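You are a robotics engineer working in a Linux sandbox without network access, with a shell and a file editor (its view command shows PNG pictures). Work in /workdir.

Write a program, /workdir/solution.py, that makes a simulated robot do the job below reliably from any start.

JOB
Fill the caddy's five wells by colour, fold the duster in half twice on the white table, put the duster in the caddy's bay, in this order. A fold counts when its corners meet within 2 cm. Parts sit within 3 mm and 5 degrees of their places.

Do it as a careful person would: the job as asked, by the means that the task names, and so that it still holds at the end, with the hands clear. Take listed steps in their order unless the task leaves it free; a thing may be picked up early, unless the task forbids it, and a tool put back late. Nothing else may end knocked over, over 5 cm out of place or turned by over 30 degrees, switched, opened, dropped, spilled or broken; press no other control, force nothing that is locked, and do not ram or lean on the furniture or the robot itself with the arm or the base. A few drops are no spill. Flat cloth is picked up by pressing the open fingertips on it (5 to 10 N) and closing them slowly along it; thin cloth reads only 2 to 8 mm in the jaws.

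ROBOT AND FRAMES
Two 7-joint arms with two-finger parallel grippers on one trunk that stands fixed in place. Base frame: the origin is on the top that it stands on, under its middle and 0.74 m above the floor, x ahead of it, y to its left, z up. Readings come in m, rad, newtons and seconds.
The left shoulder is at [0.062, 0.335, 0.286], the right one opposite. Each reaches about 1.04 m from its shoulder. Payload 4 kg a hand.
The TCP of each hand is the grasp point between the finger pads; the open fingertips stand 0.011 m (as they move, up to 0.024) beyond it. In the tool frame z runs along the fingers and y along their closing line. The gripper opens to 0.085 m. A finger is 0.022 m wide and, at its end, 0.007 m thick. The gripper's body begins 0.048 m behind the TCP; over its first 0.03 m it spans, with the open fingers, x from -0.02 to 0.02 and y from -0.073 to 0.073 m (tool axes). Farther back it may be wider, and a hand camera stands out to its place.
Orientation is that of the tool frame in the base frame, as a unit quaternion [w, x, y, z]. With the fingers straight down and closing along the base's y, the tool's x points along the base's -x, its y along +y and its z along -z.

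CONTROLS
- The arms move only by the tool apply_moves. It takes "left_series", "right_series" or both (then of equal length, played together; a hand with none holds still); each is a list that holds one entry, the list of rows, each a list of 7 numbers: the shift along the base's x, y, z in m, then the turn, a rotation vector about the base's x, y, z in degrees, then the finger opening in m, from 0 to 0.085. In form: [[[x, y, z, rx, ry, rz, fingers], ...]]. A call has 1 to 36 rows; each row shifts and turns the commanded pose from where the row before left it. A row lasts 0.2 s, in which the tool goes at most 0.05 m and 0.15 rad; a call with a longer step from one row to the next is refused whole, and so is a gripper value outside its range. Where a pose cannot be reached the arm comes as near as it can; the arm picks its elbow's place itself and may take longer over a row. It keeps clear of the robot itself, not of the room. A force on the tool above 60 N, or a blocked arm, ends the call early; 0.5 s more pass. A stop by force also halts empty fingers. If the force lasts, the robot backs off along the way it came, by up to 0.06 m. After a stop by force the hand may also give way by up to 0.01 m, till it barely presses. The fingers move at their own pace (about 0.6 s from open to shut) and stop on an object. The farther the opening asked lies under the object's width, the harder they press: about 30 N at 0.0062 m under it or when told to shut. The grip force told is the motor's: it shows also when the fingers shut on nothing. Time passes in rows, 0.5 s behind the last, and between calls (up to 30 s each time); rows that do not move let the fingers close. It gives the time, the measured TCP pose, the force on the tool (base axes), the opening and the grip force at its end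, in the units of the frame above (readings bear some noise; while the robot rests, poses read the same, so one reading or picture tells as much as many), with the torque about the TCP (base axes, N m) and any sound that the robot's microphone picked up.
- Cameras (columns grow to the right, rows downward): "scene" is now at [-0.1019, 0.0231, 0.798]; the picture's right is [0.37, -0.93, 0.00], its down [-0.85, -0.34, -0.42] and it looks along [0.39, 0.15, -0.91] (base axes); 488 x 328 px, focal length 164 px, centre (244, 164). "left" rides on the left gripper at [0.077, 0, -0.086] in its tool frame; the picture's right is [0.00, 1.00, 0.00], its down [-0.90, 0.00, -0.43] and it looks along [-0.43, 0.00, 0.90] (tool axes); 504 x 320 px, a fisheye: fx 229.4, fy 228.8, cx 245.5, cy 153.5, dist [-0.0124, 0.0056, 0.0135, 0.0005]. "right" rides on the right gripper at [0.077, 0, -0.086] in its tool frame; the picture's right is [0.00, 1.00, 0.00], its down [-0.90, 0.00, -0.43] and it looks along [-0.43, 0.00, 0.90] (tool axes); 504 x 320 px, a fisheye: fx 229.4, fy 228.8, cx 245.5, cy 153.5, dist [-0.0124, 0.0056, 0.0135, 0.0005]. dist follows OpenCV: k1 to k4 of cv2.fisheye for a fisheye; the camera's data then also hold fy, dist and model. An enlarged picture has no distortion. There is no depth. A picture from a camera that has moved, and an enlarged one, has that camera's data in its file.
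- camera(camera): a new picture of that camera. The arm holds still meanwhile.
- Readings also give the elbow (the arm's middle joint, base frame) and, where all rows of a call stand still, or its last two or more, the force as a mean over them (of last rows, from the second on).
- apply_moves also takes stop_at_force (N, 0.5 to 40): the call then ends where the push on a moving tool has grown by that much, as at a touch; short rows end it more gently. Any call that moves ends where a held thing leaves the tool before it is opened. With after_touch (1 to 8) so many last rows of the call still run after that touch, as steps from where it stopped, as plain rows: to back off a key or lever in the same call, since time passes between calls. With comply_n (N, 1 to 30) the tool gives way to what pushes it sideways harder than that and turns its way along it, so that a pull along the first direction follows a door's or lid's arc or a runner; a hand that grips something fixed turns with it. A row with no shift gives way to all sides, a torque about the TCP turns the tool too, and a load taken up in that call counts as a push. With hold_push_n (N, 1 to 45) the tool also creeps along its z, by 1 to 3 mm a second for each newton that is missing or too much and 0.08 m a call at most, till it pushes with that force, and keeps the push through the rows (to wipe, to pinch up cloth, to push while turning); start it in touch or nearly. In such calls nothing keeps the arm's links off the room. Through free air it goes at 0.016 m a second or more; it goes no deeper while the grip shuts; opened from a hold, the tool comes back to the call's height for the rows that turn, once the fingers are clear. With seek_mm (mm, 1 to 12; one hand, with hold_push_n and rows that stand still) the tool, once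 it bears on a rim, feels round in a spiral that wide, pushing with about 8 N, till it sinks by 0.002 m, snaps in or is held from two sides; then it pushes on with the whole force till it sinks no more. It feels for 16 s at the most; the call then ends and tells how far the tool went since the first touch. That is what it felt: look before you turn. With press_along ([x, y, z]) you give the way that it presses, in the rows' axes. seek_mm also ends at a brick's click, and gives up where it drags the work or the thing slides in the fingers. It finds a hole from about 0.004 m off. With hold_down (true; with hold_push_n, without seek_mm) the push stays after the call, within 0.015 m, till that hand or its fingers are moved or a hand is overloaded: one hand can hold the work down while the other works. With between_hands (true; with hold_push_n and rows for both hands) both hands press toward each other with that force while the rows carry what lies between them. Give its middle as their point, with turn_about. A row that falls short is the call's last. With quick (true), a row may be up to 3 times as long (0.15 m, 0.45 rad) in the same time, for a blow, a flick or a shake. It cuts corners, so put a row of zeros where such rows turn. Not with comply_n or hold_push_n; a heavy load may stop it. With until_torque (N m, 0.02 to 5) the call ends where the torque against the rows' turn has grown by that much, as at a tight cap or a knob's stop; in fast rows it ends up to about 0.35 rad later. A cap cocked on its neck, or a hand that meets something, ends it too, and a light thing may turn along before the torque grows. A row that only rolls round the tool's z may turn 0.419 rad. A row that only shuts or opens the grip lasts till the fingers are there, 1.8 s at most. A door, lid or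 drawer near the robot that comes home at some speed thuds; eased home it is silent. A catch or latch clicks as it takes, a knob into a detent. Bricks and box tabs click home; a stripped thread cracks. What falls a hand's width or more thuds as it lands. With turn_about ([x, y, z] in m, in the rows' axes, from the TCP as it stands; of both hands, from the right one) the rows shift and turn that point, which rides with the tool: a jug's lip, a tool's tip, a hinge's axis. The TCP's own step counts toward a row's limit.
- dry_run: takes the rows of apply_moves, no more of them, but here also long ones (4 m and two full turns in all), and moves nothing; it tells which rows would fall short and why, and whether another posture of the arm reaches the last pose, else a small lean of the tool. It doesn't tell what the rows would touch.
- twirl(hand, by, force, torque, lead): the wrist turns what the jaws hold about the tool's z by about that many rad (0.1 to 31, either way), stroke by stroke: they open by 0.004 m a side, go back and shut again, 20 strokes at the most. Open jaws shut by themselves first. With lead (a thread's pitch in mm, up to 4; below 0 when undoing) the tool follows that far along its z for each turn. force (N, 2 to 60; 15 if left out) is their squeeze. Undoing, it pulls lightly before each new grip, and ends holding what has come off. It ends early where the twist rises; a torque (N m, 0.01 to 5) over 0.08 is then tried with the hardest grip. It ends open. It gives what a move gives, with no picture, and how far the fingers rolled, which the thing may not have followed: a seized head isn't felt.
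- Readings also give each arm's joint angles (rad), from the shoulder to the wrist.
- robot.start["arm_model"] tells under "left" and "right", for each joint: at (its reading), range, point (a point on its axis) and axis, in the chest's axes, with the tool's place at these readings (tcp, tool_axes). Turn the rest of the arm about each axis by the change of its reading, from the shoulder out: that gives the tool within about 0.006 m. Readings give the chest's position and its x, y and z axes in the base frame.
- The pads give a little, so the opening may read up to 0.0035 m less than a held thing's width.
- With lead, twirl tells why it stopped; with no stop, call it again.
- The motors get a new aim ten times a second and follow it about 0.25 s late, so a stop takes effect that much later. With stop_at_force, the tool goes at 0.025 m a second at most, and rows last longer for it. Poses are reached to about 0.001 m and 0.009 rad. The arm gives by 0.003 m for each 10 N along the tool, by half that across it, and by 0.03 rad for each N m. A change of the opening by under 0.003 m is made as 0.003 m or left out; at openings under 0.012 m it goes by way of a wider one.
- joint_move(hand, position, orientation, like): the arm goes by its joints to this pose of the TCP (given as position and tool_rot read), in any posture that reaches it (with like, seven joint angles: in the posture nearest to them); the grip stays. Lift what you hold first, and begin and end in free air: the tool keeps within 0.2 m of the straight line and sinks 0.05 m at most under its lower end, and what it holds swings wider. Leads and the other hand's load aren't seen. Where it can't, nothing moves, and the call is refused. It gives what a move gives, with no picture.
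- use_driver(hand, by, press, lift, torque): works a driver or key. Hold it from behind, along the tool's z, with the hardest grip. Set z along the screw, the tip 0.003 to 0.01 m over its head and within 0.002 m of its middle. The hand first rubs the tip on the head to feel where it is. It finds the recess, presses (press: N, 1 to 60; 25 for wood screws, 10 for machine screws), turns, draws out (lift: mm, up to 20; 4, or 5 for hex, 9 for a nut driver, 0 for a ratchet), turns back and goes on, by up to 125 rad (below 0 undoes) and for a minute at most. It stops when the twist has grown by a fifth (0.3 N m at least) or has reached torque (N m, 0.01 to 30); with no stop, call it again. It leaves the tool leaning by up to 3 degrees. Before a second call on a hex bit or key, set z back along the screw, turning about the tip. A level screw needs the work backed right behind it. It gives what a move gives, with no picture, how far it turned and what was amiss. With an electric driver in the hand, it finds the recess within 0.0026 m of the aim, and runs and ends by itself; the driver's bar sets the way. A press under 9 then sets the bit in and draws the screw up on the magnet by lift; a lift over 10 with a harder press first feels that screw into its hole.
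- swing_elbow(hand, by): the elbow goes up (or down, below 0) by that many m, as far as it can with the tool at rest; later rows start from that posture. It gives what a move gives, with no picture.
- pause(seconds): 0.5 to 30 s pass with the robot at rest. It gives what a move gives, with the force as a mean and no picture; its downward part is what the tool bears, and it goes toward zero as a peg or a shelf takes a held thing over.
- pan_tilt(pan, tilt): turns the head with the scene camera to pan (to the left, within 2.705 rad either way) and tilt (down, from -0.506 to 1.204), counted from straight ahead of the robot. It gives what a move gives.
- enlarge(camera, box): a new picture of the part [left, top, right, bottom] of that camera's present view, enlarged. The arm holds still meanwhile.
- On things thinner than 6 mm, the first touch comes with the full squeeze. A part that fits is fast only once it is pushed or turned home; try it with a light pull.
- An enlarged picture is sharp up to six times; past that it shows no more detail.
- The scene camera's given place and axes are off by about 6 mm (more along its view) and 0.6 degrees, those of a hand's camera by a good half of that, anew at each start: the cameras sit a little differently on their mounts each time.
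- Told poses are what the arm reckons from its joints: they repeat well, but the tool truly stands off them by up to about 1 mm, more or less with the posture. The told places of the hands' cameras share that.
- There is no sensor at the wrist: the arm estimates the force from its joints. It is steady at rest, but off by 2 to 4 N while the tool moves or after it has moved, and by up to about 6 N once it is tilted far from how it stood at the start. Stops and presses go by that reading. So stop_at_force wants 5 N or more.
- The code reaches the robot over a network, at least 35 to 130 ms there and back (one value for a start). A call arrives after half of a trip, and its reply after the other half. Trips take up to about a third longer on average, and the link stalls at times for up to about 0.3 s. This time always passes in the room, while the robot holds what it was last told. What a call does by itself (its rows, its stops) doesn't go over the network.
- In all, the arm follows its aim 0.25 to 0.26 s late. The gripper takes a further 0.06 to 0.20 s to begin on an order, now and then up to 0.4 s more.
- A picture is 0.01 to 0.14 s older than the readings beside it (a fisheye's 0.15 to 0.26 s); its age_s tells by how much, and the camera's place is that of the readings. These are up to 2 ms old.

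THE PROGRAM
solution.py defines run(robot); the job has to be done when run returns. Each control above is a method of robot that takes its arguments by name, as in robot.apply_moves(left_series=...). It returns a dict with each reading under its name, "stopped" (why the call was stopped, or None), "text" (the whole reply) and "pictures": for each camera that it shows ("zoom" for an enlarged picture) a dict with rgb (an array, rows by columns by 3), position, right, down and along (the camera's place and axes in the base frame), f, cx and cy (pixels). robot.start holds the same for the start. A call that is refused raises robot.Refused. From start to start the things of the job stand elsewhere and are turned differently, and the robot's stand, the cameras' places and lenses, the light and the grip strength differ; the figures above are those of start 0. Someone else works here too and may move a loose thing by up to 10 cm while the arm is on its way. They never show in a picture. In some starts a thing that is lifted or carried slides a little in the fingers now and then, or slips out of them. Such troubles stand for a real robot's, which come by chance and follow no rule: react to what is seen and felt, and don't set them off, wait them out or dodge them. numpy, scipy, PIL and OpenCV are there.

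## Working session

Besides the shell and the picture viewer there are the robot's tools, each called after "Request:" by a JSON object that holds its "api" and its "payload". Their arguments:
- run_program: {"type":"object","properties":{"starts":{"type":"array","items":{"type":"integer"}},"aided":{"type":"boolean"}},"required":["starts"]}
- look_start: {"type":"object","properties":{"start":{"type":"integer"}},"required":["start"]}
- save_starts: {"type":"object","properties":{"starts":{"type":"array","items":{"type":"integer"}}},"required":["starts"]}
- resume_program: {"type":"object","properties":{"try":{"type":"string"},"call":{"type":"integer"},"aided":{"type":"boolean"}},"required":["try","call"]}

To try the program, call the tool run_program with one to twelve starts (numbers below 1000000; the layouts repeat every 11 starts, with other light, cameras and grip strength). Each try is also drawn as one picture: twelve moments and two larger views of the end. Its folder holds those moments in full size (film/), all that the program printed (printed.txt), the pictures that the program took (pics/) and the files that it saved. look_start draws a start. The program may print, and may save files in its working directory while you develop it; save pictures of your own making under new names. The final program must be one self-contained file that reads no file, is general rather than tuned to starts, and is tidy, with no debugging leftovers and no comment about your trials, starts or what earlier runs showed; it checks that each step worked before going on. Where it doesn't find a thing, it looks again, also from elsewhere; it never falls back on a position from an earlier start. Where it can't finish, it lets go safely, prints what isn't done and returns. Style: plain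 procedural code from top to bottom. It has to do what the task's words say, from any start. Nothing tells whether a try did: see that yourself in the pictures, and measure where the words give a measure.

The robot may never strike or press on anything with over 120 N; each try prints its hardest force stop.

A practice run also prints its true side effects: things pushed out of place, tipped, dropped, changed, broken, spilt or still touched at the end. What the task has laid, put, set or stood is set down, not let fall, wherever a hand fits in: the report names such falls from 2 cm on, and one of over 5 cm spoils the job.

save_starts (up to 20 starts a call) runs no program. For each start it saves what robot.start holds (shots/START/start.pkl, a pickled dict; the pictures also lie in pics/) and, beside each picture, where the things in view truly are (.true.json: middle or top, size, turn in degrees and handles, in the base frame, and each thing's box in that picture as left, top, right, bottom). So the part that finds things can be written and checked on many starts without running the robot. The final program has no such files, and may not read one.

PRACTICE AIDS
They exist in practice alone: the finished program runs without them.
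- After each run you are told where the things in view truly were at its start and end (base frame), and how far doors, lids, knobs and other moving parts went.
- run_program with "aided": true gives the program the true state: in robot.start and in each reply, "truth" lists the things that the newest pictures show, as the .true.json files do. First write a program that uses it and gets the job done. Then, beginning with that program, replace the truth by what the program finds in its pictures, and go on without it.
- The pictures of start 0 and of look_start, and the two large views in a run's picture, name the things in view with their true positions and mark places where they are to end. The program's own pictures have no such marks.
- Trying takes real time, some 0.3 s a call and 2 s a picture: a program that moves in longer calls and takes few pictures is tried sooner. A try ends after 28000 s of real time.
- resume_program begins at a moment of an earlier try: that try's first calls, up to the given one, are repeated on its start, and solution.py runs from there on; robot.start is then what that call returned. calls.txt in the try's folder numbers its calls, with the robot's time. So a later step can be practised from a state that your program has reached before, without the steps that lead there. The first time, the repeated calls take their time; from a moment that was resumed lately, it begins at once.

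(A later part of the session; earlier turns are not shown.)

View /workdir/pics/m.png

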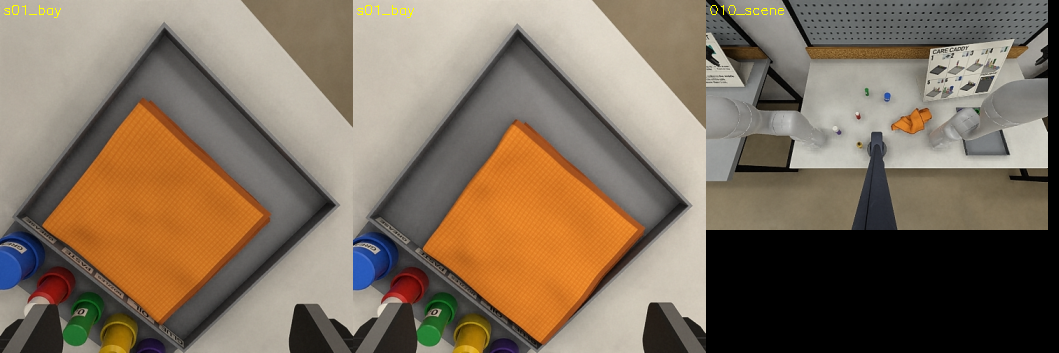

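```bash
cd /workdir; ls; wc -l src/*.py dev/*.py; cat build.sh; ls runs | tail -20
```

```text
__pycache__
build.sh
dev
pics
runs
shots
solution.py
src
start0
    45 src/a_head.py
   368 src/b_arm.py
   161 src/c_see.py
   101 src/d_table.py
   300 src/e_find.py
   361 src/f_wells.py
   194 src/g_duster.py
   185 src/h_cloth.py
   235 src/i_fold.py
    43 src/z_run.py
    44 dev/base.py
   170 dev/c0.py
     2 dev/c1.py
     9 dev/c2.py
    25 dev/e1.py
    16 dev/e2.py
    62 dev/hook.py
    22 dev/kin.py
    26 dev/lib.py
    14 dev/mont.py
    10 dev/moves.py
    46 dev/resume.py
    28 dev/t1.py
    23 dev/tc.py
    15 dev/tm.py
     9 dev/tp.py
  2514 total
#!/bin/bash
cd /workdir; cat src/*.py $@ dev/hook.py > solution.py; python3 -m py_compile solution.py && wc -l solution.py
029_start4
030_start4
031_start4
032_start4
033_start4
034_start4
035_start4
036_start4
037_start4
038_start4
039_start4
040_start4
041_start4
042_start4
043_start4
044_start4
045_start4
046_start4
047_start4
048_start4
```

```bash
cd /workdir; cat src/a_head.py src/b_arm.py
```

```text
"""Fill the caddy's wells by colour, spread and fold the duster, lay it in the caddy's bay."""
import itertools

import cv2
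import numpy as np
from scipy import ndimage, optimize
from scipy.spatial.transform import Rotation

HANDS = ("left", "right")
OPEN = 0.085
UP = np.array([0.0, 0.0, 1.0])

# What the program knows at the moment: the robot, its last readings and what it has seen.
S = {}


class Stuck(Exception):
    """A step that cannot be finished."""


def unit(v):
    v = np.asarray(v, float)
    return v / (np.linalg.norm(v) + 1e-12)


def wrap(deg):
    return (deg + 180.0) % 360.0 - 180.0


def heading(v):
    return np.degrees(np.arctan2(v[1], v[0]))


def toward(deg):
    return np.array([np.cos(np.radians(deg)), np.sin(np.radians(deg))])


def at(xy, z):
    return np.array([xy[0], xy[1], z], float)


def other(hand):
    return HANDS[1 - HANDS.index(hand)]


# ---------------------------------------------------------------- arms
# A pose is [x, y, z, yaw, lean, side, opening]: the camera's side of the tool faces the heading
# yaw, the wrist leans that way by lean and sideways by side (degrees). Yaw is not wrapped, so that
# it also tells how the wrist is wound.

UPPER_ARM, FOREARM, WRIST_TO_TCP = 0.421, 0.314, 0.3095
CELL = 0.01
MAP_X, MAP_Y = np.arange(-0.3, 0.85, CELL), np.arange(-0.95, 0.96, CELL)
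MAP = np.dstack(np.meshgrid(MAP_X, MAP_Y, indexing="ij"))
POST = [([0.01, 0, 0], [0.01, 0, 0.09], 0.05), ([0, 0, 0.1], [-0.08, 0, 0.7], 0.035)]


def make_pose(xy, z, yaw, lean=0.0, side=0.0, opening=OPEN):
    return np.array([xy[0], xy[1], z, yaw, lean, side, opening], float)


def changed(pose, shift=(0, 0, 0), z=None, opening=None):
    new = pose.copy()
    new[:len(shift)] += shift
    if z is not None:
        new[2] = z
    if opening is not None:
        new[6] = opening
    return new


def axes_of(pose):
    return Rotation.from_euler("ZYX", pose[..., 3:6], degrees=True).as_matrix() * [1.0, -1.0, -1.0]


def tipping(way, angle):
    """The turn that tips an upright tool so that its wrist leads along way."""
    return Rotation.from_rotvec(np.cross(UP, at(way, 0)) * np.radians(angle)).as_matrix()


def oriented(pose, axes):
    """The pose with the tool's axes replaced, its yaw wound as before."""
    yaw, lean, side = Rotation.from_matrix(axes * [1, -1, -1]).as_euler("ZYX", degrees=True)
    return make_pose(pose, pose[2], pose[3] + wrap(yaw - pose[3]), lean, side, pose[6])


def wrist_of(pose):
    return pose[..., :3] - WRIST_TO_TCP * axes_of(pose)[..., 2]


def bearing(hand, pose):
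    """Heading of the wrist as seen from the shoulder."""
    return heading(wrist_of(pose) - S["shoulder"][hand])


def wound(hand, pose):
    """The same pose with the yaw at which the wrist is wound least."""
    new = pose.copy()
    new[3] = bearing(hand, pose) + wrap(pose[3] - bearing(hand, pose))
    return new


def measured_axes(hand):
    w, x, y, z = S["now"][hand + "_tool_rot"]
    return Rotation.from_quat([x, y, z, w]).as_matrix()


def measured(hand):
    """The pose that the readings give, with the opening last asked."""
    pose = oriented(S["aim"][hand], measured_axes(hand))
    pose[:3] = S["now"][hand + "_position"]
    return pose


def resync(hand):
    """Takes the aim from the readings and the winding from the last joint."""
    pose = measured(hand)
    roll = np.degrees(S["now"][hand + "_joint angles"][6]) * (-1 if hand == "left" else 1)
    expected = bearing(hand, pose) + roll
    pose[3] = expected + wrap(pose[3] - expected)
    S["aim"][hand] = pose


def posture(hand, poses):
    """Elbow, wrist and the room left to the joint limits (below 0: out of reach), elbow up."""
    poses = np.atleast_2d(poses)
    shoulder, axes, wrist = S["shoulder"][hand], axes_of(poses), wrist_of(poses)
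    span = wrist - shoulder
    length, flat = np.linalg.norm(span, axis=1), np.hypot(span[:, 0], span[:, 1])
    cosine = (UPPER_ARM ** 2 + length ** 2 - FOREARM ** 2) / (2 * UPPER_ARM * length)
    rise = np.arctan2(span[:, 2], flat) + np.arccos(np.clip(cosine, -1, 1))
    out = span * [1, 1, 0] / flat[:, None]
    elbow = shoulder + UPPER_ARM * (out * np.cos(rise)[:, None] + UP * np.sin(rise)[:, None])
    forearm = (wrist - elbow) / FOREARM
    bent = np.arccos(np.clip(np.sum(forearm * axes[:, :, 2], axis=1), -1, 1))
    hinge = np.cross(forearm, axes[:, :, 2])
    outward = np.cross(axes[:, :, 2], hinge)
    roll = np.degrees(np.arctan2(np.sum(outward * axes[:, :, 1], axis=1), np.sum(outward * axes[:, :, 0], axis=1)))
    nominal = poses[:, 3] - heading(span.T)
    roll = np.radians(nominal + wrap(roll - nominal))
    room = np.min([(length - 0.255) * 5, (0.715 - length) * 5, (flat - 0.12) * 5, 1.97 - bent, bent - 0.2,
                   2.85 - np.abs(roll)], axis=0)
    return elbow, wrist, room


def tool_balls(opening):
    """Balls (x, y, z, radius in the tool frame) that cover the fingers, the gripper and its camera."""
    finger, knuckle = opening / 2 + 0.004, 0.035 + opening * 0.25
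    balls = [(0, s * finger, z, 0.011) for s in (-1, 1) for z in (0.012, -0.005)]
    balls += [(0, s * (finger + 0.008), -0.028, 0.015) for s in (-1, 1)]
    balls += [(0, s * knuckle, z, 0.02) for s in (-1, 0, 1) for z in (-0.068, -0.09)]
    balls += [(0.08, s * 0.012, -0.098, 0.024) for s in (-1, 1)] + [(0.05, 0, -0.13, 0.03)]
    balls += [(0, 0, z, 0.045) for z in (-0.12, -0.17, -0.22, -0.27, -0.31)]
    return np.array(balls)


def to_segment(points, a, b):
    a, b = np.asarray(a, float), np.asarray(b, float)
    along = np.sum((points - a) * (b - a), axis=-1) / (np.sum((b - a) ** 2, axis=-1) + 1e-12)
    return np.linalg.norm(points - a - np.clip(along, 0, 1)[..., None] * (b - a), axis=-1)


def balls_at(poses, load=0.0):
    """The tool's balls at poses; load is how far something in the jaws hangs below the TCP."""
    poses = np.atleast_2d(poses)
    balls = tool_balls(poses[:, 6].max())
    centres = poses[:, None, :3] + np.einsum("nij,kj->nki", axes_of(poses), balls[:, :3])
    radii = balls[:, 3]
    if load:
        centres = np.concatenate([centres, poses[:, None, :3] - UP * (load - 0.02)], axis=1)
        radii = np.append(radii, 0.02)
    return centres, radii


def gap_to_robot(hand, poses, load=0.0):
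    """For each pose, the arm's gap to the post, the arms' feet and its own upper arm."""
    centres, radii = balls_at(poses, load)
    elbow, wrist, _ = posture(hand, poses)
    shoulder = S["shoulder"][hand]
    parts = POST + [(s * [1, 1, 0], s, 0.052) for s in S["shoulder"].values()]
    gaps = [(to_segment(centres, a, b) - r - radii).min(1) for a, b, r in parts]
    gaps.append((to_segment(centres, shoulder, elbow[:, None]) - 0.05 - radii).min(1))
    links = np.concatenate([np.linspace(elbow, wrist, 6), np.linspace(elbow, shoulder, 6)])
    gaps += [to_segment(links, a, b).min(0) - r - 0.05 for a, b, r in POST]
    return np.min(gaps, axis=0)


def gap_between(poses):
    """The gap between the two arms, for each of the poses of both."""
    arms = []
    for hand in HANDS:
        centres, radii = balls_at(poses[hand])
        elbow, wrist, _ = posture(hand, poses[hand])
        links = np.concatenate([np.linspace(elbow, wrist, 6), np.linspace(elbow, S["shoulder"][hand], 7)])
        arms.append((np.concatenate([centres, links.transpose(1, 0, 2)], axis=1), np.append(radii, [0.05] * 13)))
    (a, a_radii), (b, b_radii) = arms
    return (np.linalg.norm(a[:, :, None] - b[:, None], axis=3) - a_radii[:, None] - b_radii).min((1, 2))


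def beside_things(poses, things, load):
    """The tool's balls, the things (x, y, radius, height) near them and the level gaps between them."""
    centres, radii = balls_at(poses, load)
    flat = centres[..., :2].reshape(-1, 2)
    things = np.vstack([things, [9, 9, 0, 0]])
    near = np.all((things[:, :2] > flat.min(0) - 0.12) & (things[:, :2] < flat.max(0) + 0.12), axis=1)
    things = things[near | (things[:, 0] == 9)]
    beside = np.hypot(centres[:, :, None, 0] - things[:, 0], centres[:, :, None, 1] - things[:, 1]) - things[:, 2]
    return centres, radii, things, np.maximum(beside, 0)


def gap_to_things(poses, things, load=0.0):
    """Least gap between the tool at poses and things."""
    centres, radii, things, beside = beside_things(poses, things, load)
    return (np.hypot(beside, np.maximum(centres[:, :, None, 2] - things[:, 3], 0)) - radii[:, None]).min()


def gap_to_table(poses):
    """Least height over the table of the gripper's body, its camera and the wrist."""
    centres, radii = balls_at(poses)
    return (centres[:, 6:, 2] - radii[6:]).min()


def lowest_clear(poses, things, load, margins):
    """For each pose, the lowest z at which the tool passes over the things with the margin."""
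    centres, radii, things, beside = beside_things(poses, things, load)
    over = (radii[None, :, None] + margins[:, None, None]) ** 2 - beside ** 2
    needed = np.where(over > 0, things[:, 3] + np.sqrt(np.maximum(over, 0)), -1).max(2)
    return (needed - centres[..., 2]).max(1) + poses[:, 2]


def fits(hand, poses, things, room=0.02, gap=0.01):
    """Whether the arm reaches all the poses without touching anything."""
    return (posture(hand, poses)[2].min() > room and gap_to_robot(hand, poses).min() > gap
            and gap_to_things(poses, things) > gap)


def line(start, end, step=0.04, turn=7.5):
    """Poses a row apart from start (left out) to end; the opening is set at once."""
    angle = np.degrees(Rotation.from_matrix(axes_of(start).T @ axes_of(end)).magnitude())
    angle = max(angle, np.abs(end - start)[3:6].max())
    count = max(1, int(np.ceil(max(np.linalg.norm((end - start)[:3]) / step, angle / turn) - 1e-6)))
    poses = np.linspace(start, end, count + 1)[1:]
    poses[:, 6] = end[6]
    return poses


def through(start, stops, step=0.04):
    stops = [start] + list(stops)
    return np.concatenate([line(a, b, step) for a, b in zip(stops, stops[1:])])


def together(start, stops, step=0.02):
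    """Poses a row apart for the hands in stops, which reach each stop at the same time."""
    paths = {hand: [] for hand in stops[0]}
    for stop in stops:
        count = max(len(line(start[hand], stop[hand], step)) for hand in paths)
        for hand in paths:
            paths[hand].append(np.linspace(changed(start[hand], opening=stop[hand][6]), stop[hand], count + 1)[1:])
        start = stop
    return {hand: np.concatenate(parts) for hand, parts in paths.items()}


def paced(poses, step, turn=0.135):
    """The way through poses (the first one left out), cut into rows of equal effort."""
    axes = axes_of(poses)
    turns = Rotation.from_matrix(axes[1:] @ axes[:-1].transpose(0, 2, 1)).magnitude()
    effort = np.maximum(np.linalg.norm(np.diff(poses[:, :3], axis=0), axis=1) / step, turns / turn)
    effort = np.concatenate([[0], np.cumsum(effort + 1e-9)])
    marks = np.linspace(0, effort[-1], int(np.ceil(effort[-1])) + 1)[1:]
    rows = np.array([np.interp(marks, effort, column) for column in poses.T]).T
    rows[:, 6] = poses[-1, 6]
    return rows


def rows_of(start, poses):
    chain = np.vstack([start, poses])
    axes = axes_of(chain)
    turns = Rotation.from_matrix(axes[1:] @ axes[:-1].transpose(0, 2, 1)).as_rotvec(degrees=True)
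    return np.hstack([np.diff(chain[:, :3], axis=0), turns, np.clip(chain[1:, 6:], 0, OPEN)]).tolist()


def in_reach(hand, poses):
    """Asks the robot whether it can follow the poses from where the hand stands."""
    keep = np.unique(np.round(np.linspace(0, len(poses) - 1, min(len(poses), 36))).astype(int))
    try:
        reply = S["robot"].dry_run(**{hand + "_series": [rows_of(S["aim"][hand], poses[keep])]})
    except S["robot"].Refused:
        return False
    return "fall short" not in reply["text"]


def play(paths, **options):
    """Plays the poses of one or both hands; tells whether they got to the end."""
    count = max(len(poses) for poses in paths.values())
    paths = {hand: np.vstack([poses] + [poses[-1]] * (count - len(poses))) for hand, poses in paths.items()}
    calls = -(-count // 36)
    for part in np.array_split(np.arange(count), calls):
        series = {hand + "_series": [rows_of(S["aim"][hand], poses[part])] for hand, poses in paths.items()}
        S["now"] = S["robot"].apply_moves(**series, **options)
        arrived = not S["now"]["stopped"]
        for hand, poses in paths.items():
            S["aim"][hand] = poses[part[-1]].copy()
            off = np.abs(measured(hand) - S["aim"][hand])
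            missed = off[:3].max() > 0.008 or off[3:6].max() > 3
            if S["now"]["stopped"] or missed or "hold_push_n" in options:
                S["aim"][hand] = measured(hand)
            arrived = arrived and not missed
        if not arrived:
            return False
    return True


def move(hand, *stops, step=0.04, **options):
    return play({hand: through(S["aim"][hand], stops, step)}, **options)


def move_together(*stops, step=0.02, **options):
    return play(together(S["aim"], stops, step), **options)


def grip(hand, opening):
    return move(hand, changed(S["aim"][hand], opening=opening))


def width(hand):
    return S["now"][hand + "_width"]


def rest(seconds=0.5):
    S["now"] = S["robot"].pause(seconds=seconds)


def route(hand, start, goal, shape, things, load, least):
    """A clear way round the shoulder, as low as may be, or None; shape bends it and twists the tool."""
    shoulder = S["shoulder"][hand][:2]
    a, b = start[:2] - shoulder, goal[:2] - shoulder
    t = np.linspace(0, 1, 31)
    bump = np.sin(np.pi * t)
    radius = np.linalg.norm(a) * (1 - t) + np.linalg.norm(b) * t + bump * (shape[0] * (1 - t) + shape[1] * t)
    poses = np.linspace(start, goal, len(t))
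    poses[:, :2] = shoulder + radius[:, None] * toward(heading(a) * (1 - t) + heading(b) * t).T
    poses[:, 3] += bump * shape[2]
    poses[:, 6] = max(start[6], goal[6], width(hand))
    ease = np.minimum(1, 5 * bump)
    z = np.maximum(lowest_clear(poses, things, load, 0.003 + 0.019 * ease), least)
    z[[0, -1]] = np.maximum(z[[0, -1]], [start[2], goal[2]])
    run = np.concatenate([[0], np.cumsum(np.linalg.norm(np.diff(poses[:, :2], axis=0), axis=1))])
    for _ in range(12):
        poses[:, 2] = (ndimage.maximum_filter1d(z, 3) - np.abs(run[:, None] - run) * (1.0 if load else 0.4)).max(1)
        if poses[:, 2].max() > 0.5:
            return None
        tight = (posture(hand, poses)[2] < 0.03 * ease - 0.03) | (gap_to_robot(hand, poses, load) < 0.022 * ease - 0.01)
        if not tight[1:-1].any():
            apart = gap_between({hand: poses, other(hand): S["aim"][other(hand)]}) > 0.025 * ease - 0.01
            return np.vstack([start, poses, goal]) if apart[1:-1].all() else None
        z = np.where(tight, poses[:, 2] + 0.025, z)
    return None


def travel(hand, goal, load=0.0, least=0.1, step=0.042, things=None):
    """Takes the hand to goal by a clear way; a load is kept low over open table. Tells if it got there."""
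    start = S["aim"][hand]
    things = obstacles() if things is None else things
    far = np.linalg.norm(goal[:2] - start[:2]) > 0.1
    bends = (0.0, -0.14, -0.07, 0.07, 0.14) if load and far else (0.0,)
    ways = []
    for shapes in (itertools.product(bends, bends, (0, -50, 50) if load and far else (0,)),
                   ((b, b, twist) for b in (0.0, -0.08, 0.08, 0.16) for twist in (0, -45, 45))):
        for shape in shapes:
            poses = route(hand, start, goal, shape, things, load, least)
            if poses is not None:
                poses = paced(poses, step, 0.1 if load else 0.135)
                ways.append((len(poses) + (drop_risk(poses, load) if load else 0), poses))
        if ways and (load or min(way[1][:, 2].max() for way in ways) < max(start[2], goal[2]) + 0.08):
            break
    for _, poses in sorted(ways, key=lambda way: way[0])[:5]:
        if in_reach(hand, poses):
            return play({hand: poses})
    return False


def parked(hand):
    s = 1 if hand == "left" else -1
    return make_pose(S["shoulder"][hand][:2] + 0.3 * toward(60 * s), 0.38, 75 * s, -10, opening=S["aim"][hand][6])


def unwind(hand, goal):
    """Goes by the joints to goal, elbow up and wrist unwound."""
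    x, y, z, w = Rotation.from_matrix(axes_of(goal)).as_quat()
    s = -1 if hand == "left" else 1
    first = s * np.radians(bearing(hand, goal))
    S["now"] = S["robot"].joint_move(hand=hand, position=goal[:3].tolist(), orientation=[w, x, y, z],
                                     like=[first, 0.2, 0, 1.5, 0, 1.4, s * np.radians(goal[3]) - first])
    resync(hand)


def park(*hands):
    """Takes the hands up and aside, out of the head camera's view of the table's middle."""
    for hand in hands:
        goal = parked(hand)
        if np.abs(S["aim"][hand] - goal)[:3].max() < 0.01:
            continue
        if abs(S["now"][hand + "_joint angles"][2]) < 0.5 and travel(hand, goal, least=0.14):
            continue
        now = S["aim"][hand]
        move(hand, changed(now, z=max(now[2], 0.4)), changed(now, (min(0, 0.38 - now[0]), 0), z=0.41))
        try:
            unwind(hand, goal)
        except S["robot"].Refused:
            if not travel(hand, goal):
                raise Stuck(f"the {hand} arm can't get out of the way")
```

```bash
cd /workdir; cat src/h_cloth.py src/z_run.py
```

```text
# ---------------------------------------------------------------- pinching and laying cloth

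# Ways of laying hanging cloth. stops: how far before their end the hands pass, how high, and how far
# they are tipped ahead. The cloth ends from behind to ahead of the hands and half to either side.
KITE = dict(stops=((-0.37, 0.44, 0), (-0.35, 0.4, 0), (0, 0.05, 0)), behind=0.38, ahead=0.03, half=0.07, overhang=-0.06, ease=45)
SHEET = dict(stops=((-0.33, 0.34, 0), (-0.32, 0.31, 0), (-0.265, 0.275, 0), (-0.16, 0.165, 0), (-0.06, 0.065, 0), (0, 0.036, 0)),
             behind=0.285, ahead=0.025, half=0.155, overhang=0.1, ease=30)
STRIP = dict(stops=((-0.2, 0.2, 0), (-0.19, 0.175, 0), (-0.13, 0.145, 0), (-0.07, 0.1, 0), (-0.03, 0.05, 0), (0, 0.032, 0)),
             behind=0.15, ahead=0.01, half=0.155, overhang=0.05, ease=15)
PACK = dict(stops=((-0.23, 0.195, 0), (-0.22, 0.17, 0), (-0.16, 0.14, 10), (-0.1, 0.095, 30), (-0.06, 0.058, 40),
                   (-0.035, 0.041, 45), (0, 0.041, 45)), behind=0.155, ahead=0.01, half=0.08, overhang=0.05, ease=0)
EASINGS = np.array(sorted(itertools.product(range(-30, 31, 10), repeat=2), key=lambda tilt: np.hypot(*tilt)))
TIPS = 0.0225  # how far the half-shut fingertips stand beyond the TCP


def fingertips(pose):
    return pose[..., :2] + TIPS * axes_of(pose)[..., :2, 2]


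def eased(hand, pose, most):
    """The pose, tilted about the fingertips as little as the arm needs, or None; on the table the jaws stay level."""
    tilts = EASINGS[(np.hypot(*EASINGS.T) <= most) & ((EASINGS[:, 1] == 0) | (pose[2] > 0.045))]
    poses = np.tile(pose, (len(tilts), 1))
    poses[:, 4:6] += tilts
    poses[:, :2] += fingertips(pose) - fingertips(poses)
    poses = poses[posture(hand, poses)[2] > 0.04][:12]
    good = poses[gap_to_robot(hand, poses) > 0.012] if len(poses) else poses
    return good[0] if len(good) else None


def passable(paths, things):
    """Whether the hands can follow the paths, clear of things and of each other."""
    return (all(fits(hand, poses, things, 0.0, 0.005) for hand, poses in paths.items())
            and (len(paths) < 2 or gap_between(paths).min() > 0.005))


def pinch_poses(hand, spot, closing, opening, slack=0):
    """The poses in which the hand can pinch at spot, closing along that heading or slack beside it."""
    poses = []
    for turn, off in itertools.product((90, -90), sorted({-slack, 0, slack})):
        pose = eased(hand, wound(hand, make_pose(spot, 0.025, closing + turn + off, opening=opening)), 20)
        if pose is not None and fits(hand, np.array([pose, changed(pose, z=0.1)]), obstacles(duster=False), 0.0):
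            poses.append(pose)
    return poses


def pinch_choices(*pinches, slack=0):
    """All ways in which the hands can make the pinches (spot, closing, opening), one each."""
    choices = []
    for hands in itertools.permutations(HANDS, len(pinches)):
        poses = [pinch_poses(hand, *pinch, slack) for hand, pinch in zip(hands, pinches)]
        choices += [dict(zip(hands, choice)) for choice in itertools.product(*poses)]
    return [grips for grips in choices if len(grips) < 2 or gap_between(grips).min() > 0.015]


def carried(grips, place, turn, way, tilt, ease):
    """The grips moved as one, their middle to place, turned and tipped; None if they can't get there."""
    middle = np.mean([pose[:3] for pose in grips.values()], axis=0)
    turning = tipping(way, tilt) @ Rotation.from_euler("z", turn, degrees=True).as_matrix()
    moved = {}
    for hand, pose in grips.items():
        new = oriented(changed(pose, (0, 0, 0, turn), opening=0.0), turning @ axes_of(pose))
        new[:3] = place + turning @ (pose[:3] - middle)
        moved[hand] = eased(hand, new, ease)
        if moved[hand] is None:
            return None
    return moved


def spanned(grips, span):
    """The grips of both hands, moved apart until their fingertips are span from each other."""
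    apart = fingertips(grips["left"]) - fingertips(grips["right"])
    shift = (unit(apart) * span - apart) / 2
    return {"left": changed(grips["left"], shift), "right": changed(grips["right"], -shift)}


def places_to_lay(lay, way):
    """Where the hands may end so that the cloth lies on the open table, and what each place costs."""
    things = obstacles(duster=False)
    feet = [[0.01, 0, 0.055]] + [[*shoulder[:2], 0.07] for shoulder in S["shoulder"].values()]
    things = np.vstack([feet, things[:, :3] + np.outer(things[:, 3] > 0.1, [0, 0, 0.03])])[:, None]
    middles = np.array(list(itertools.product(np.arange(0.15, 0.5, 0.015), np.arange(-0.21, 0.22, 0.03))))
    ends = middles + way * (lay["behind"] - lay["ahead"]) / 2
    along, across = (things[..., :2] - ends) @ way, np.abs((things[..., :2] - ends) @ left_of(way))
    good = np.ones(len(ends), bool)
    for behind, gap, overhang in ((lay["behind"], 0.025, -0.008), (-lay["stops"][0][0], 0.0, lay["overhang"])):
        beyond = np.maximum(np.maximum(-behind - along, along - lay["ahead"]), 0)
        good &= (np.hypot(beyond, np.maximum(across - lay["half"], 0)) - things[..., 2]).min(0) > gap
        good &= ends[:, 0] + max(way[0] * lay["ahead"], -way[0] * behind) + lay["half"] * abs(way[1]) < S["edge"] + overhang
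    return ends[good], np.linalg.norm(middles[good] - [min(S["edge"] - 0.175, 0.4), 0], axis=1)


def plan_lay(choices, leads, lay, liked):
    """Picks grips among the choices and the stops by which they lay the cloth on the table, or None.

    leads are the headings, as the cloth is held now, that may go first; liked(grips) are the best to lay along.
    """
    options = []
    for direction in range(-180, 180, 15):
        ends, costs = places_to_lay(lay, toward(direction))
        for grips, lead in itertools.product(choices, leads):
            turn = wrap(direction - lead)
            winding = max(abs(pose[3] - bearing(hand, pose)) + 2 * abs(pose[4]) for hand, pose in grips.items())
            cost = 0.0004 * abs(turn) + 0.0002 * winding + 0.002 * np.abs(wrap(direction - np.array(liked(grips)))).min()
            options += [(cost + extra, grips, turn, toward(direction), end) for end, extra in zip(ends, costs)]
    things, top = obstacles(duster=False), lay["stops"][0][1]
    for cost, grips, turn, way, end in sorted(options, key=lambda option: option[0])[:4000]:
        stops = []
        for back, z, tilt in lay["stops"][::-1]:
            stops.insert(0, carried(grips, at(end + back * way, z), turn, way, tilt, lay["ease"]))
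            if stops[0] is None:
                break
        else:
            middle = np.mean([pose[:3] for pose in grips.values()], axis=0)
            stops.insert(0, carried(grips, at(middle, max(middle[2], min(top, 0.3))), 0, way, 0, lay["ease"]))
            if stops[0] is not None and passable(together(grips, stops, 0.05), things):
                trace("plan", cost, turn, way, end, {hand: pose[3:6] for hand, pose in grips.items()})
                return {"grips": grips, "stops": stops, "way": way}
    trace("no plan", len(choices), len(options))
    return None


def holding(*hands):
    return all(S["aim"][hand][6] == 0 and width(hand) > 0.0006 for hand in hands)


def pinch(grips, seen, sweep=np.zeros(2)):
    """Pinches the cloth in the poses, if it still lies as seen, going on by sweep as the jaws shut; tells if they hold it."""
    for hand, pose in grips.items():
        if not travel(hand, changed(pose, z=0.1), things=obstacles(duster=False)):
            return False
    if not move_together({hand: changed(pose, z=0.075) for hand, pose in grips.items()}) or not unmoved(seen):
        return False
    move_together({hand: changed(pose, z=0.045) for hand, pose in grips.items()})
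    for hand in grips:
        move(hand, changed(S["aim"][hand], z=0.005), step=0.004, stop_at_force=5)
    rows = {hand: np.array([changed(S["aim"][hand], sweep * share, opening=pose[6] * (1 - share))
                            for share in (0, 0, 0, 0.2, 0.4, 0.6, 1)]) for hand, pose in grips.items()}
    play(rows, hold_push_n=7, press_along=[0, 0, -1])
    rest()
    trace("pinched", [(hand, measured(hand)[2], width(hand)) for hand in grips])
    return holding(*grips)


def follow(plan):
    """Lifts the cloth and lays it by the plan; tells whether it is still held at the end."""
    done = move_together(*plan["stops"][:2], step=0.025)
    rest()
    done = done and holding(*plan["grips"]) and move_together(*plan["stops"][2:], step=0.018)
    rest()
    trace("laid", done, [width(hand) for hand in plan["grips"]])
    return done and holding(*plan["grips"])


def let_go(*hands, opening=0.022):
    """Opens the jaws and draws the hands back along their fingers."""
    play({hand: np.array([changed(S["aim"][hand], opening=max(opening, S["aim"][hand][6]))] * 3) for hand in hands})
    move_together({hand: changed(S["aim"][hand], -0.07 * axes_of(S["aim"][hand])[:, 2]) for hand in hands})


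def kite_headings(grips):
    return [90 if "left" in grips else -90]


def put_down():
    """Gets the duster out of the hands, laid on the table, and the arms out of the way."""
    rest()
    held = sorted((hand for hand in HANDS if holding(hand)), key=lambda hand: S["aim"][hand][0])
    for hand in HANDS:
        now = S["aim"][hand]
        if hand not in held[:1] and now[2] < 0.35:
            let_go(hand)
        elif hand not in held[:1]:
            grip(hand, 0.03)
    if held:
        hand = held[0]
        if S["aim"][hand][2] > 0.07:
            park(other(hand))
            plan = plan_lay([{hand: S["aim"][hand]}], range(0, 360, 45), KITE, kite_headings)
            if plan is None or not follow(plan):
                move(hand, changed(S["aim"][hand], z=0.06), stop_at_force=10)
        let_go(hand)
    park(*HANDS)


# ---------------------------------------------------------------- the job

def begin(robot):
    start = robot.start
    S.clear()
    S.update(robot=robot, now=start, aim={}, shoulder={}, lens={}, white={}, wells={}, loose={}, filled=set(),
             mount={camera: np.zeros(6) for camera in HANDS + ("scene",)},
             tall=np.zeros((0, 4)), heap=np.zeros((0, 4)))
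    S["ruled out"] = []
    for hand in HANDS:
        joints = np.array(start["arm_model"][hand]["point"]) + start["chest position"]
        S["shoulder"][hand] = at(joints[0], joints[1, 2])
        S["aim"][hand] = make_pose((0, 0), 0, 0)
        resync(hand)
        S["lens"][hand] = prepare(start["pictures"][hand], hand)
        S["lens"][hand].update(tcp=np.array(start[hand + "_position"]), tool=measured_axes(hand))
    S["white"].clear()


def run(robot):
    begin(robot)
    try:
        for hand in HANDS:
            now = S["aim"][hand]
            move(hand, changed(now, z=0.39))
            park(hand)
        S["now"] = robot.pan_tilt(pan=0.0, tilt=1.2)
        S["lens"]["scene"] = look("scene")
        table = look("scene", [[x, y, 0] for x in (-0.2, 0.8) for y in (-0.75, 0.75)])
        survey_table(table)
        locate_caddy()
        trace("wells", S["wells"])
        calibrate_on_wells()
        trace("wells", S["wells"], S["mount"][S["near"]])
        survey(PARTS)
        calibrate_on_parts()
        survey_table(table)
        fill_wells()
        park(S["near"])
        dump("wells")
        fold_duster()
    except Stuck as trouble:
        print("Not done:", trouble)
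```

```bash
cd /workdir; cat src/i_fold.py
```

```text
# ---------------------------------------------------------------- spreading and folding the duster

def corner_pinch(corner):
    """The pinch that takes a corner: along its diagonal, as far in as it lies smooth."""
    inset = np.clip(corner["depth"] - 0.012, 0.032, 0.042)
    return corner["tip"] + inset * corner["inward"], heading(corner["inward"]), 0.04


def ranked_corners(seen):
    corners = [corner for corner in find_corners(seen) if corner["clear"] > 0.8 and corner["depth"] > 0.021]
    trace("corners", [(corner["tip"], corner["clear"], corner["bare"], corner["depth"]) for corner in corners])
    return sorted(corners, key=lambda corner: -corner["clear"] - 0.15 * corner["bare"] - 4 * min(corner["depth"], 0.05))


def rim_spots(seen):
    """Places all round the duster's outline that can stand in for corners, the farthest out first."""
    outline, middle = outline_of(seen)[0], seen["places"][seen["patch"]].mean(0)
    spots = []
    for tip in sorted(outline, key=lambda tip: -np.linalg.norm(tip - middle)):
        if all(np.linalg.norm(tip - spot["tip"]) > 0.06 for spot in spots):
            near = seen["places"][seen["patch"] & (np.linalg.norm(seen["places"] - tip, axis=2) < 0.04)]
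            spots.append({"tip": tip, "inward": unit(near.mean(0) - tip), "depth": 0.0})
    return spots


def neighbours(a, b):
    """Whether two corners lie as the ends of one outstretched edge do."""
    edge = b["tip"] - a["tip"]
    turns = np.array([wrap(heading(a["inward"]) - heading(edge)), -wrap(heading(b["inward"]) - heading(-edge))])
    return 0.26 < np.linalg.norm(edge) < 0.325 and np.abs(turns - 45 * np.sign(turns[0])).max() < 30


def stretch():
    """Draws the hands apart until the cloth between them is just taut."""
    def span():
        return np.linalg.norm(fingertips(S["aim"]["left"]) - fingertips(S["aim"]["right"]))

    before, stop = span(), spanned(S["aim"], 0.3)
    if span() < 0.3 and passable(together(S["aim"], [stop]), obstacles(duster=False)):
        move_together(stop, step=0.0025, stop_at_force=5)
        move_together(spanned(S["aim"], span() - 0.01))
    trace("stretched", before, span())


def lay_by_corners(seen, a, b):
    """Takes two neighbouring corners, lets the duster hang from them and draws it out flat; tells if it tried."""
    lead = heading(b["tip"] - a["tip"]) - 90 * np.sign(left_of(b["tip"] - a["tip"]) @ (a["inward"] + b["inward"]))
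    for slack in (0, 22, 45):
        plan = plan_lay(pinch_choices(corner_pinch(a), corner_pinch(b), slack=slack), [lead], SHEET, lambda grips: [0, 180])
        if plan:
            if pinch(plan["grips"], seen) and follow(plan):
                let_go(*HANDS, opening=0.035)
            return True
    return False


def take_second_corner(hand, spots, seen):
    """With one corner in the hand, takes one of the spots with the other and lays the duster by both."""
    held = S["aim"][hand]
    for spot in spots:
        choices = [{hand: held, other(hand): pose} for pose in pinch_poses(other(hand), *corner_pinch(spot))]
        across = heading(spot["tip"] - held[:2]) + 90
        plan = plan_lay([grips for grips in choices if gap_between(grips).min() > 0.01], [across, across + 180], SHEET, lambda grips: [0])
        if plan:
            if pinch({other(hand): plan["grips"][other(hand)]}, seen) and move_together(*plan["stops"][:2], step=0.025):
                stretch()
                plan = plan_lay([dict(S["aim"])], [heading(plan["way"])], SHEET, lambda grips: [heading(plan["way"])]) or plan
                if holding(*HANDS) and follow(plan):
                    let_go(*HANDS, opening=0.035)
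            return True
    return False


def draw_out(seen, corner):
    """Lifts the duster by one corner and draws it out long, till a neighbouring corner shows; tells if it tried."""
    plan = plan_lay(pinch_choices(corner_pinch(corner)), [heading(-corner["inward"])], KITE, kite_headings)
    if plan is None or not pinch(plan["grips"], seen):
        return plan is not None
    hand, = plan["grips"]
    for turns in ((180, 135, -135), (90, -90), ()):
        if plan is None or not follow(plan):
            break
        seen, held = see_duster(0.006), S["aim"][hand]
        spots = ranked_corners(seen) + ([] if turns else rim_spots(seen))
        spots = [spot for spot in spots if 0.17 < np.linalg.norm(spot["tip"] - held[:2]) < 0.3]
        if take_second_corner(hand, spots, seen) or not turns:
            break
        plan = plan_lay([{hand: held}], heading(plan["way"]) + np.array(turns), KITE, kite_headings)
    return True


def spread(seen, skip):
    """Makes one move toward a flat duster: by two corners if they show, else by one, passing over the skip best."""
    corners = ranked_corners(seen)
    pairs = [pair for pair in itertools.combinations(corners, 2) if neighbours(*pair)]
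    pairs.sort(key=lambda pair: -min(corner["depth"] + 0.1 * corner["clear"] for corner in pair))
    spots = corners + rim_spots(seen)
    if not (any(lay_by_corners(seen, *pair) for pair in pairs)
            or any(draw_out(seen, spot) for spot in spots[skip:] + spots[:skip])):
        raise Stuck("the duster can't be pinched where it lies")


def plan_first_fold(seen):
    """The plan to lift a flat duster by the middles of two facing edges and lay it doubled, or None."""
    for a, b in creases_of(seen):
        across = heading(b["spot"] - a["spot"]) + 90
        choices = pinch_choices(*((edge["spot"] + 0.016 * edge["inward"], across, 0.04) for edge in (a, b)))
        plan = plan_lay(choices, [across, across + 180], STRIP, lambda grips: [0, 180])
        if plan:
            return dict(plan, stops=[spanned(stop, SIDE - 0.035) for stop in plan["stops"]])
    return None


def first_fold(seen, plan):
    """Makes the first fold; gives the way that its back faces, or None."""
    if pinch(plan["grips"], seen) and follow(plan):
        let_go(*HANDS)
        return plan["way"]
    return None


def ridge_grips(hand, corners):
    """Poses for the second fold: hand pinches the folded edge and lifts it, the other takes the ridge's open end and levels it."""
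    middle = (corners[0] + corners[1]) / 2
    out = unit(middle - (corners[2] + corners[3]) / 2)
    pinching = wound(hand, make_pose(middle - 0.0055 * out, 0.027, heading(out), 10, opening=0.045))
    lifted = changed(pinching, z=0.097, opening=0.0)
    taking = wound(other(hand), make_pose(pinching[:2] - 0.133 * out, 0.039, heading(-out), 26, opening=0.055))
    level = make_pose(pinching[:2] - 0.133 * out, 0.077, taking[3], 7, opening=0.0)
    return pinching, lifted, taking, level


def second_fold(seen, corners):
    """Raises a ridge across the doubled duster, takes both its ends and lays it fourfold; gives the way it went."""
    things, choices = obstacles(duster=False), []
    for hand in HANDS:
        pinching, lifted, taking, level = ridge_grips(hand, corners)
        if passable({hand: np.array([pinching, lifted, lifted]), other(hand): np.array([changed(level, z=0.15), taking, level])}, things):
            choices.append({hand: lifted, other(hand): level})
    along = heading(corners[1] - corners[0])
    plan = plan_lay(choices, [along, along + 180], PACK, lambda grips: [90 if S["near"] == "left" else -90])
    if plan is None:
        return None
    hand = next(iter(plan["grips"]))
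    pinching, lifted, taking, level = ridge_grips(hand, corners)
    if not (pinch({hand: pinching}, seen) and move(hand, lifted, step=0.01)
            and travel(other(hand), changed(taking, -0.08 * axes_of(taking)[:, 2]), things=things)
            and move(other(hand), taking, step=0.015)):
        return None
    play({other(hand): np.array([changed(taking, opening=opening) for opening in np.linspace(taking[6], 0, 4)])})
    rest()
    trace("ridge", width(hand), width(other(hand)))
    if holding(*HANDS) and move(other(hand), level, step=0.012) and follow(plan):
        let_go(*HANDS)
        return plan["way"]
    return None


def plan_into_bay(hand, pose, lead):
    """Stops by which the hand, holding the folded duster's back in pose, draws it into the bay, or None."""
    middle, axes = bay_frame()
    long_run = ((-0.22, 0.2, 0), (-0.13, 0.15, 0.3), (-0.06, 0.09, 0.8), (0.02, 0.05, 1), (0.075, 0.04, 1))
    short_run = ((-0.1, 0.215, 0), (-0.085, 0.18, 0), (-0.04, 0.145, 0.3), (0.01, 0.09, 0.8), (0.045, 0.05, 1), (0.08, 0.04, 1))
    things = obstacles(duster=False)
    ways = sorted([*axes, *-axes], key=lambda way: -way @ middle)
    for profile, tilt, way in itertools.product((long_run, short_run), (35, 20, 0), ways):
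        if profile is long_run and way @ axes[1] > 0.5:
            continue
        turn = wound(hand, make_pose(middle, 0, pose[3] + heading(way) - lead))[3] - pose[3]
        stops = [carried({hand: pose}, at(middle + way * along, z), turn, way, tilt * share, 45 if z > 0.08 else 0)
                 for along, z, share in profile]
        if None not in stops and passable(together(stops[0], stops[1:]), things):
            trace("bay plan", len(profile), tilt, way, stops[0][hand])
            return {"stops": stops, "way": way, "cost": 30 * (profile is short_run) - tilt}
    return None


def put_in_bay(seen, corners):
    """Takes the folded duster by its back and draws it into the bay; gives the way that its back faces, or None."""
    hand = S["near"]
    middle = (corners[0] + corners[1]) / 2
    out = -left_of(unit(corners[1] - corners[0]))
    plans = [(plan_into_bay(hand, pose, heading(out) + flip), pose)
             for pose in pinch_poses(hand, middle - 0.008 * out, heading(out), 0.045) for flip in (0, 180)]
    plans = [(plan, pose) for plan, pose in plans if plan]
    if not plans:
        raise Stuck("the arm can't bring the duster into the bay")
    plan, pose = min(plans, key=lambda option: option[0]["cost"] + 0.05 * abs(option[0]["stops"][0][hand][3] - option[1][3]))
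    if not (pinch({hand: pose}, seen) and move(hand, changed(S["aim"][hand], (*(-0.04 * out), 0.18)), step=0.015)):
        return None
    rest()
    trace("pack", width(hand))
    if not (travel(hand, plan["stops"][0][hand], load=0.17, least=0.2, step=0.025, things=obstacles(duster=False))
            and move_together(*plan["stops"][1:], step=0.018)):
        return None
    let_go(hand)
    return plan["way"]


def neat(seen, way, folds):
    """The corners of the duster, its back facing way, if it lies neatly folded that many times; else None."""
    corners = folded_corners(seen, way)
    if corners is None:
        return None
    sides = sides_of(corners)
    trace("neat", folds, sides, share_open(seen))
    over = sides - np.array([SIDE / folds, SIDE / 2] * 2)
    return corners if -0.025 < over.min() and over.max() < 0.02 else None


def fold_duster():
    S["heap"] = np.zeros((0, 4))
    folds, way, spreads = 0, None, 0
    for _ in range(16):
        put_down()
        seen = see_duster(0.002 + 0.003 * folds)
        corners = neat(seen, way, folds) if folds else None
        if corners is None:
            folds, plan = 0, plan_first_fold(seen)
            if plan is None:
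                spread(seen, spreads // 4)
                spreads += 1
                continue
            laid = first_fold(seen, plan)
        else:
            laid = second_fold(seen, corners) if folds == 1 else put_in_bay(seen, corners)
        if laid is not None:
            folds, way = folds + 1, laid
        if folds == 3:
            view(S["near"], at(bay_frame()[0], 0), 0.33, 10, (0, 30, -30, 60, -60))
            pic = look(S["near"], around(bay_frame()[0], 0.15))
            neat(map_duster(pic, around(bay_frame()[0], 0.12)[:, :2], 0.012), way, 2)
            put_down()
            return
    raise Stuck("the duster is not folded and in the bay")
```

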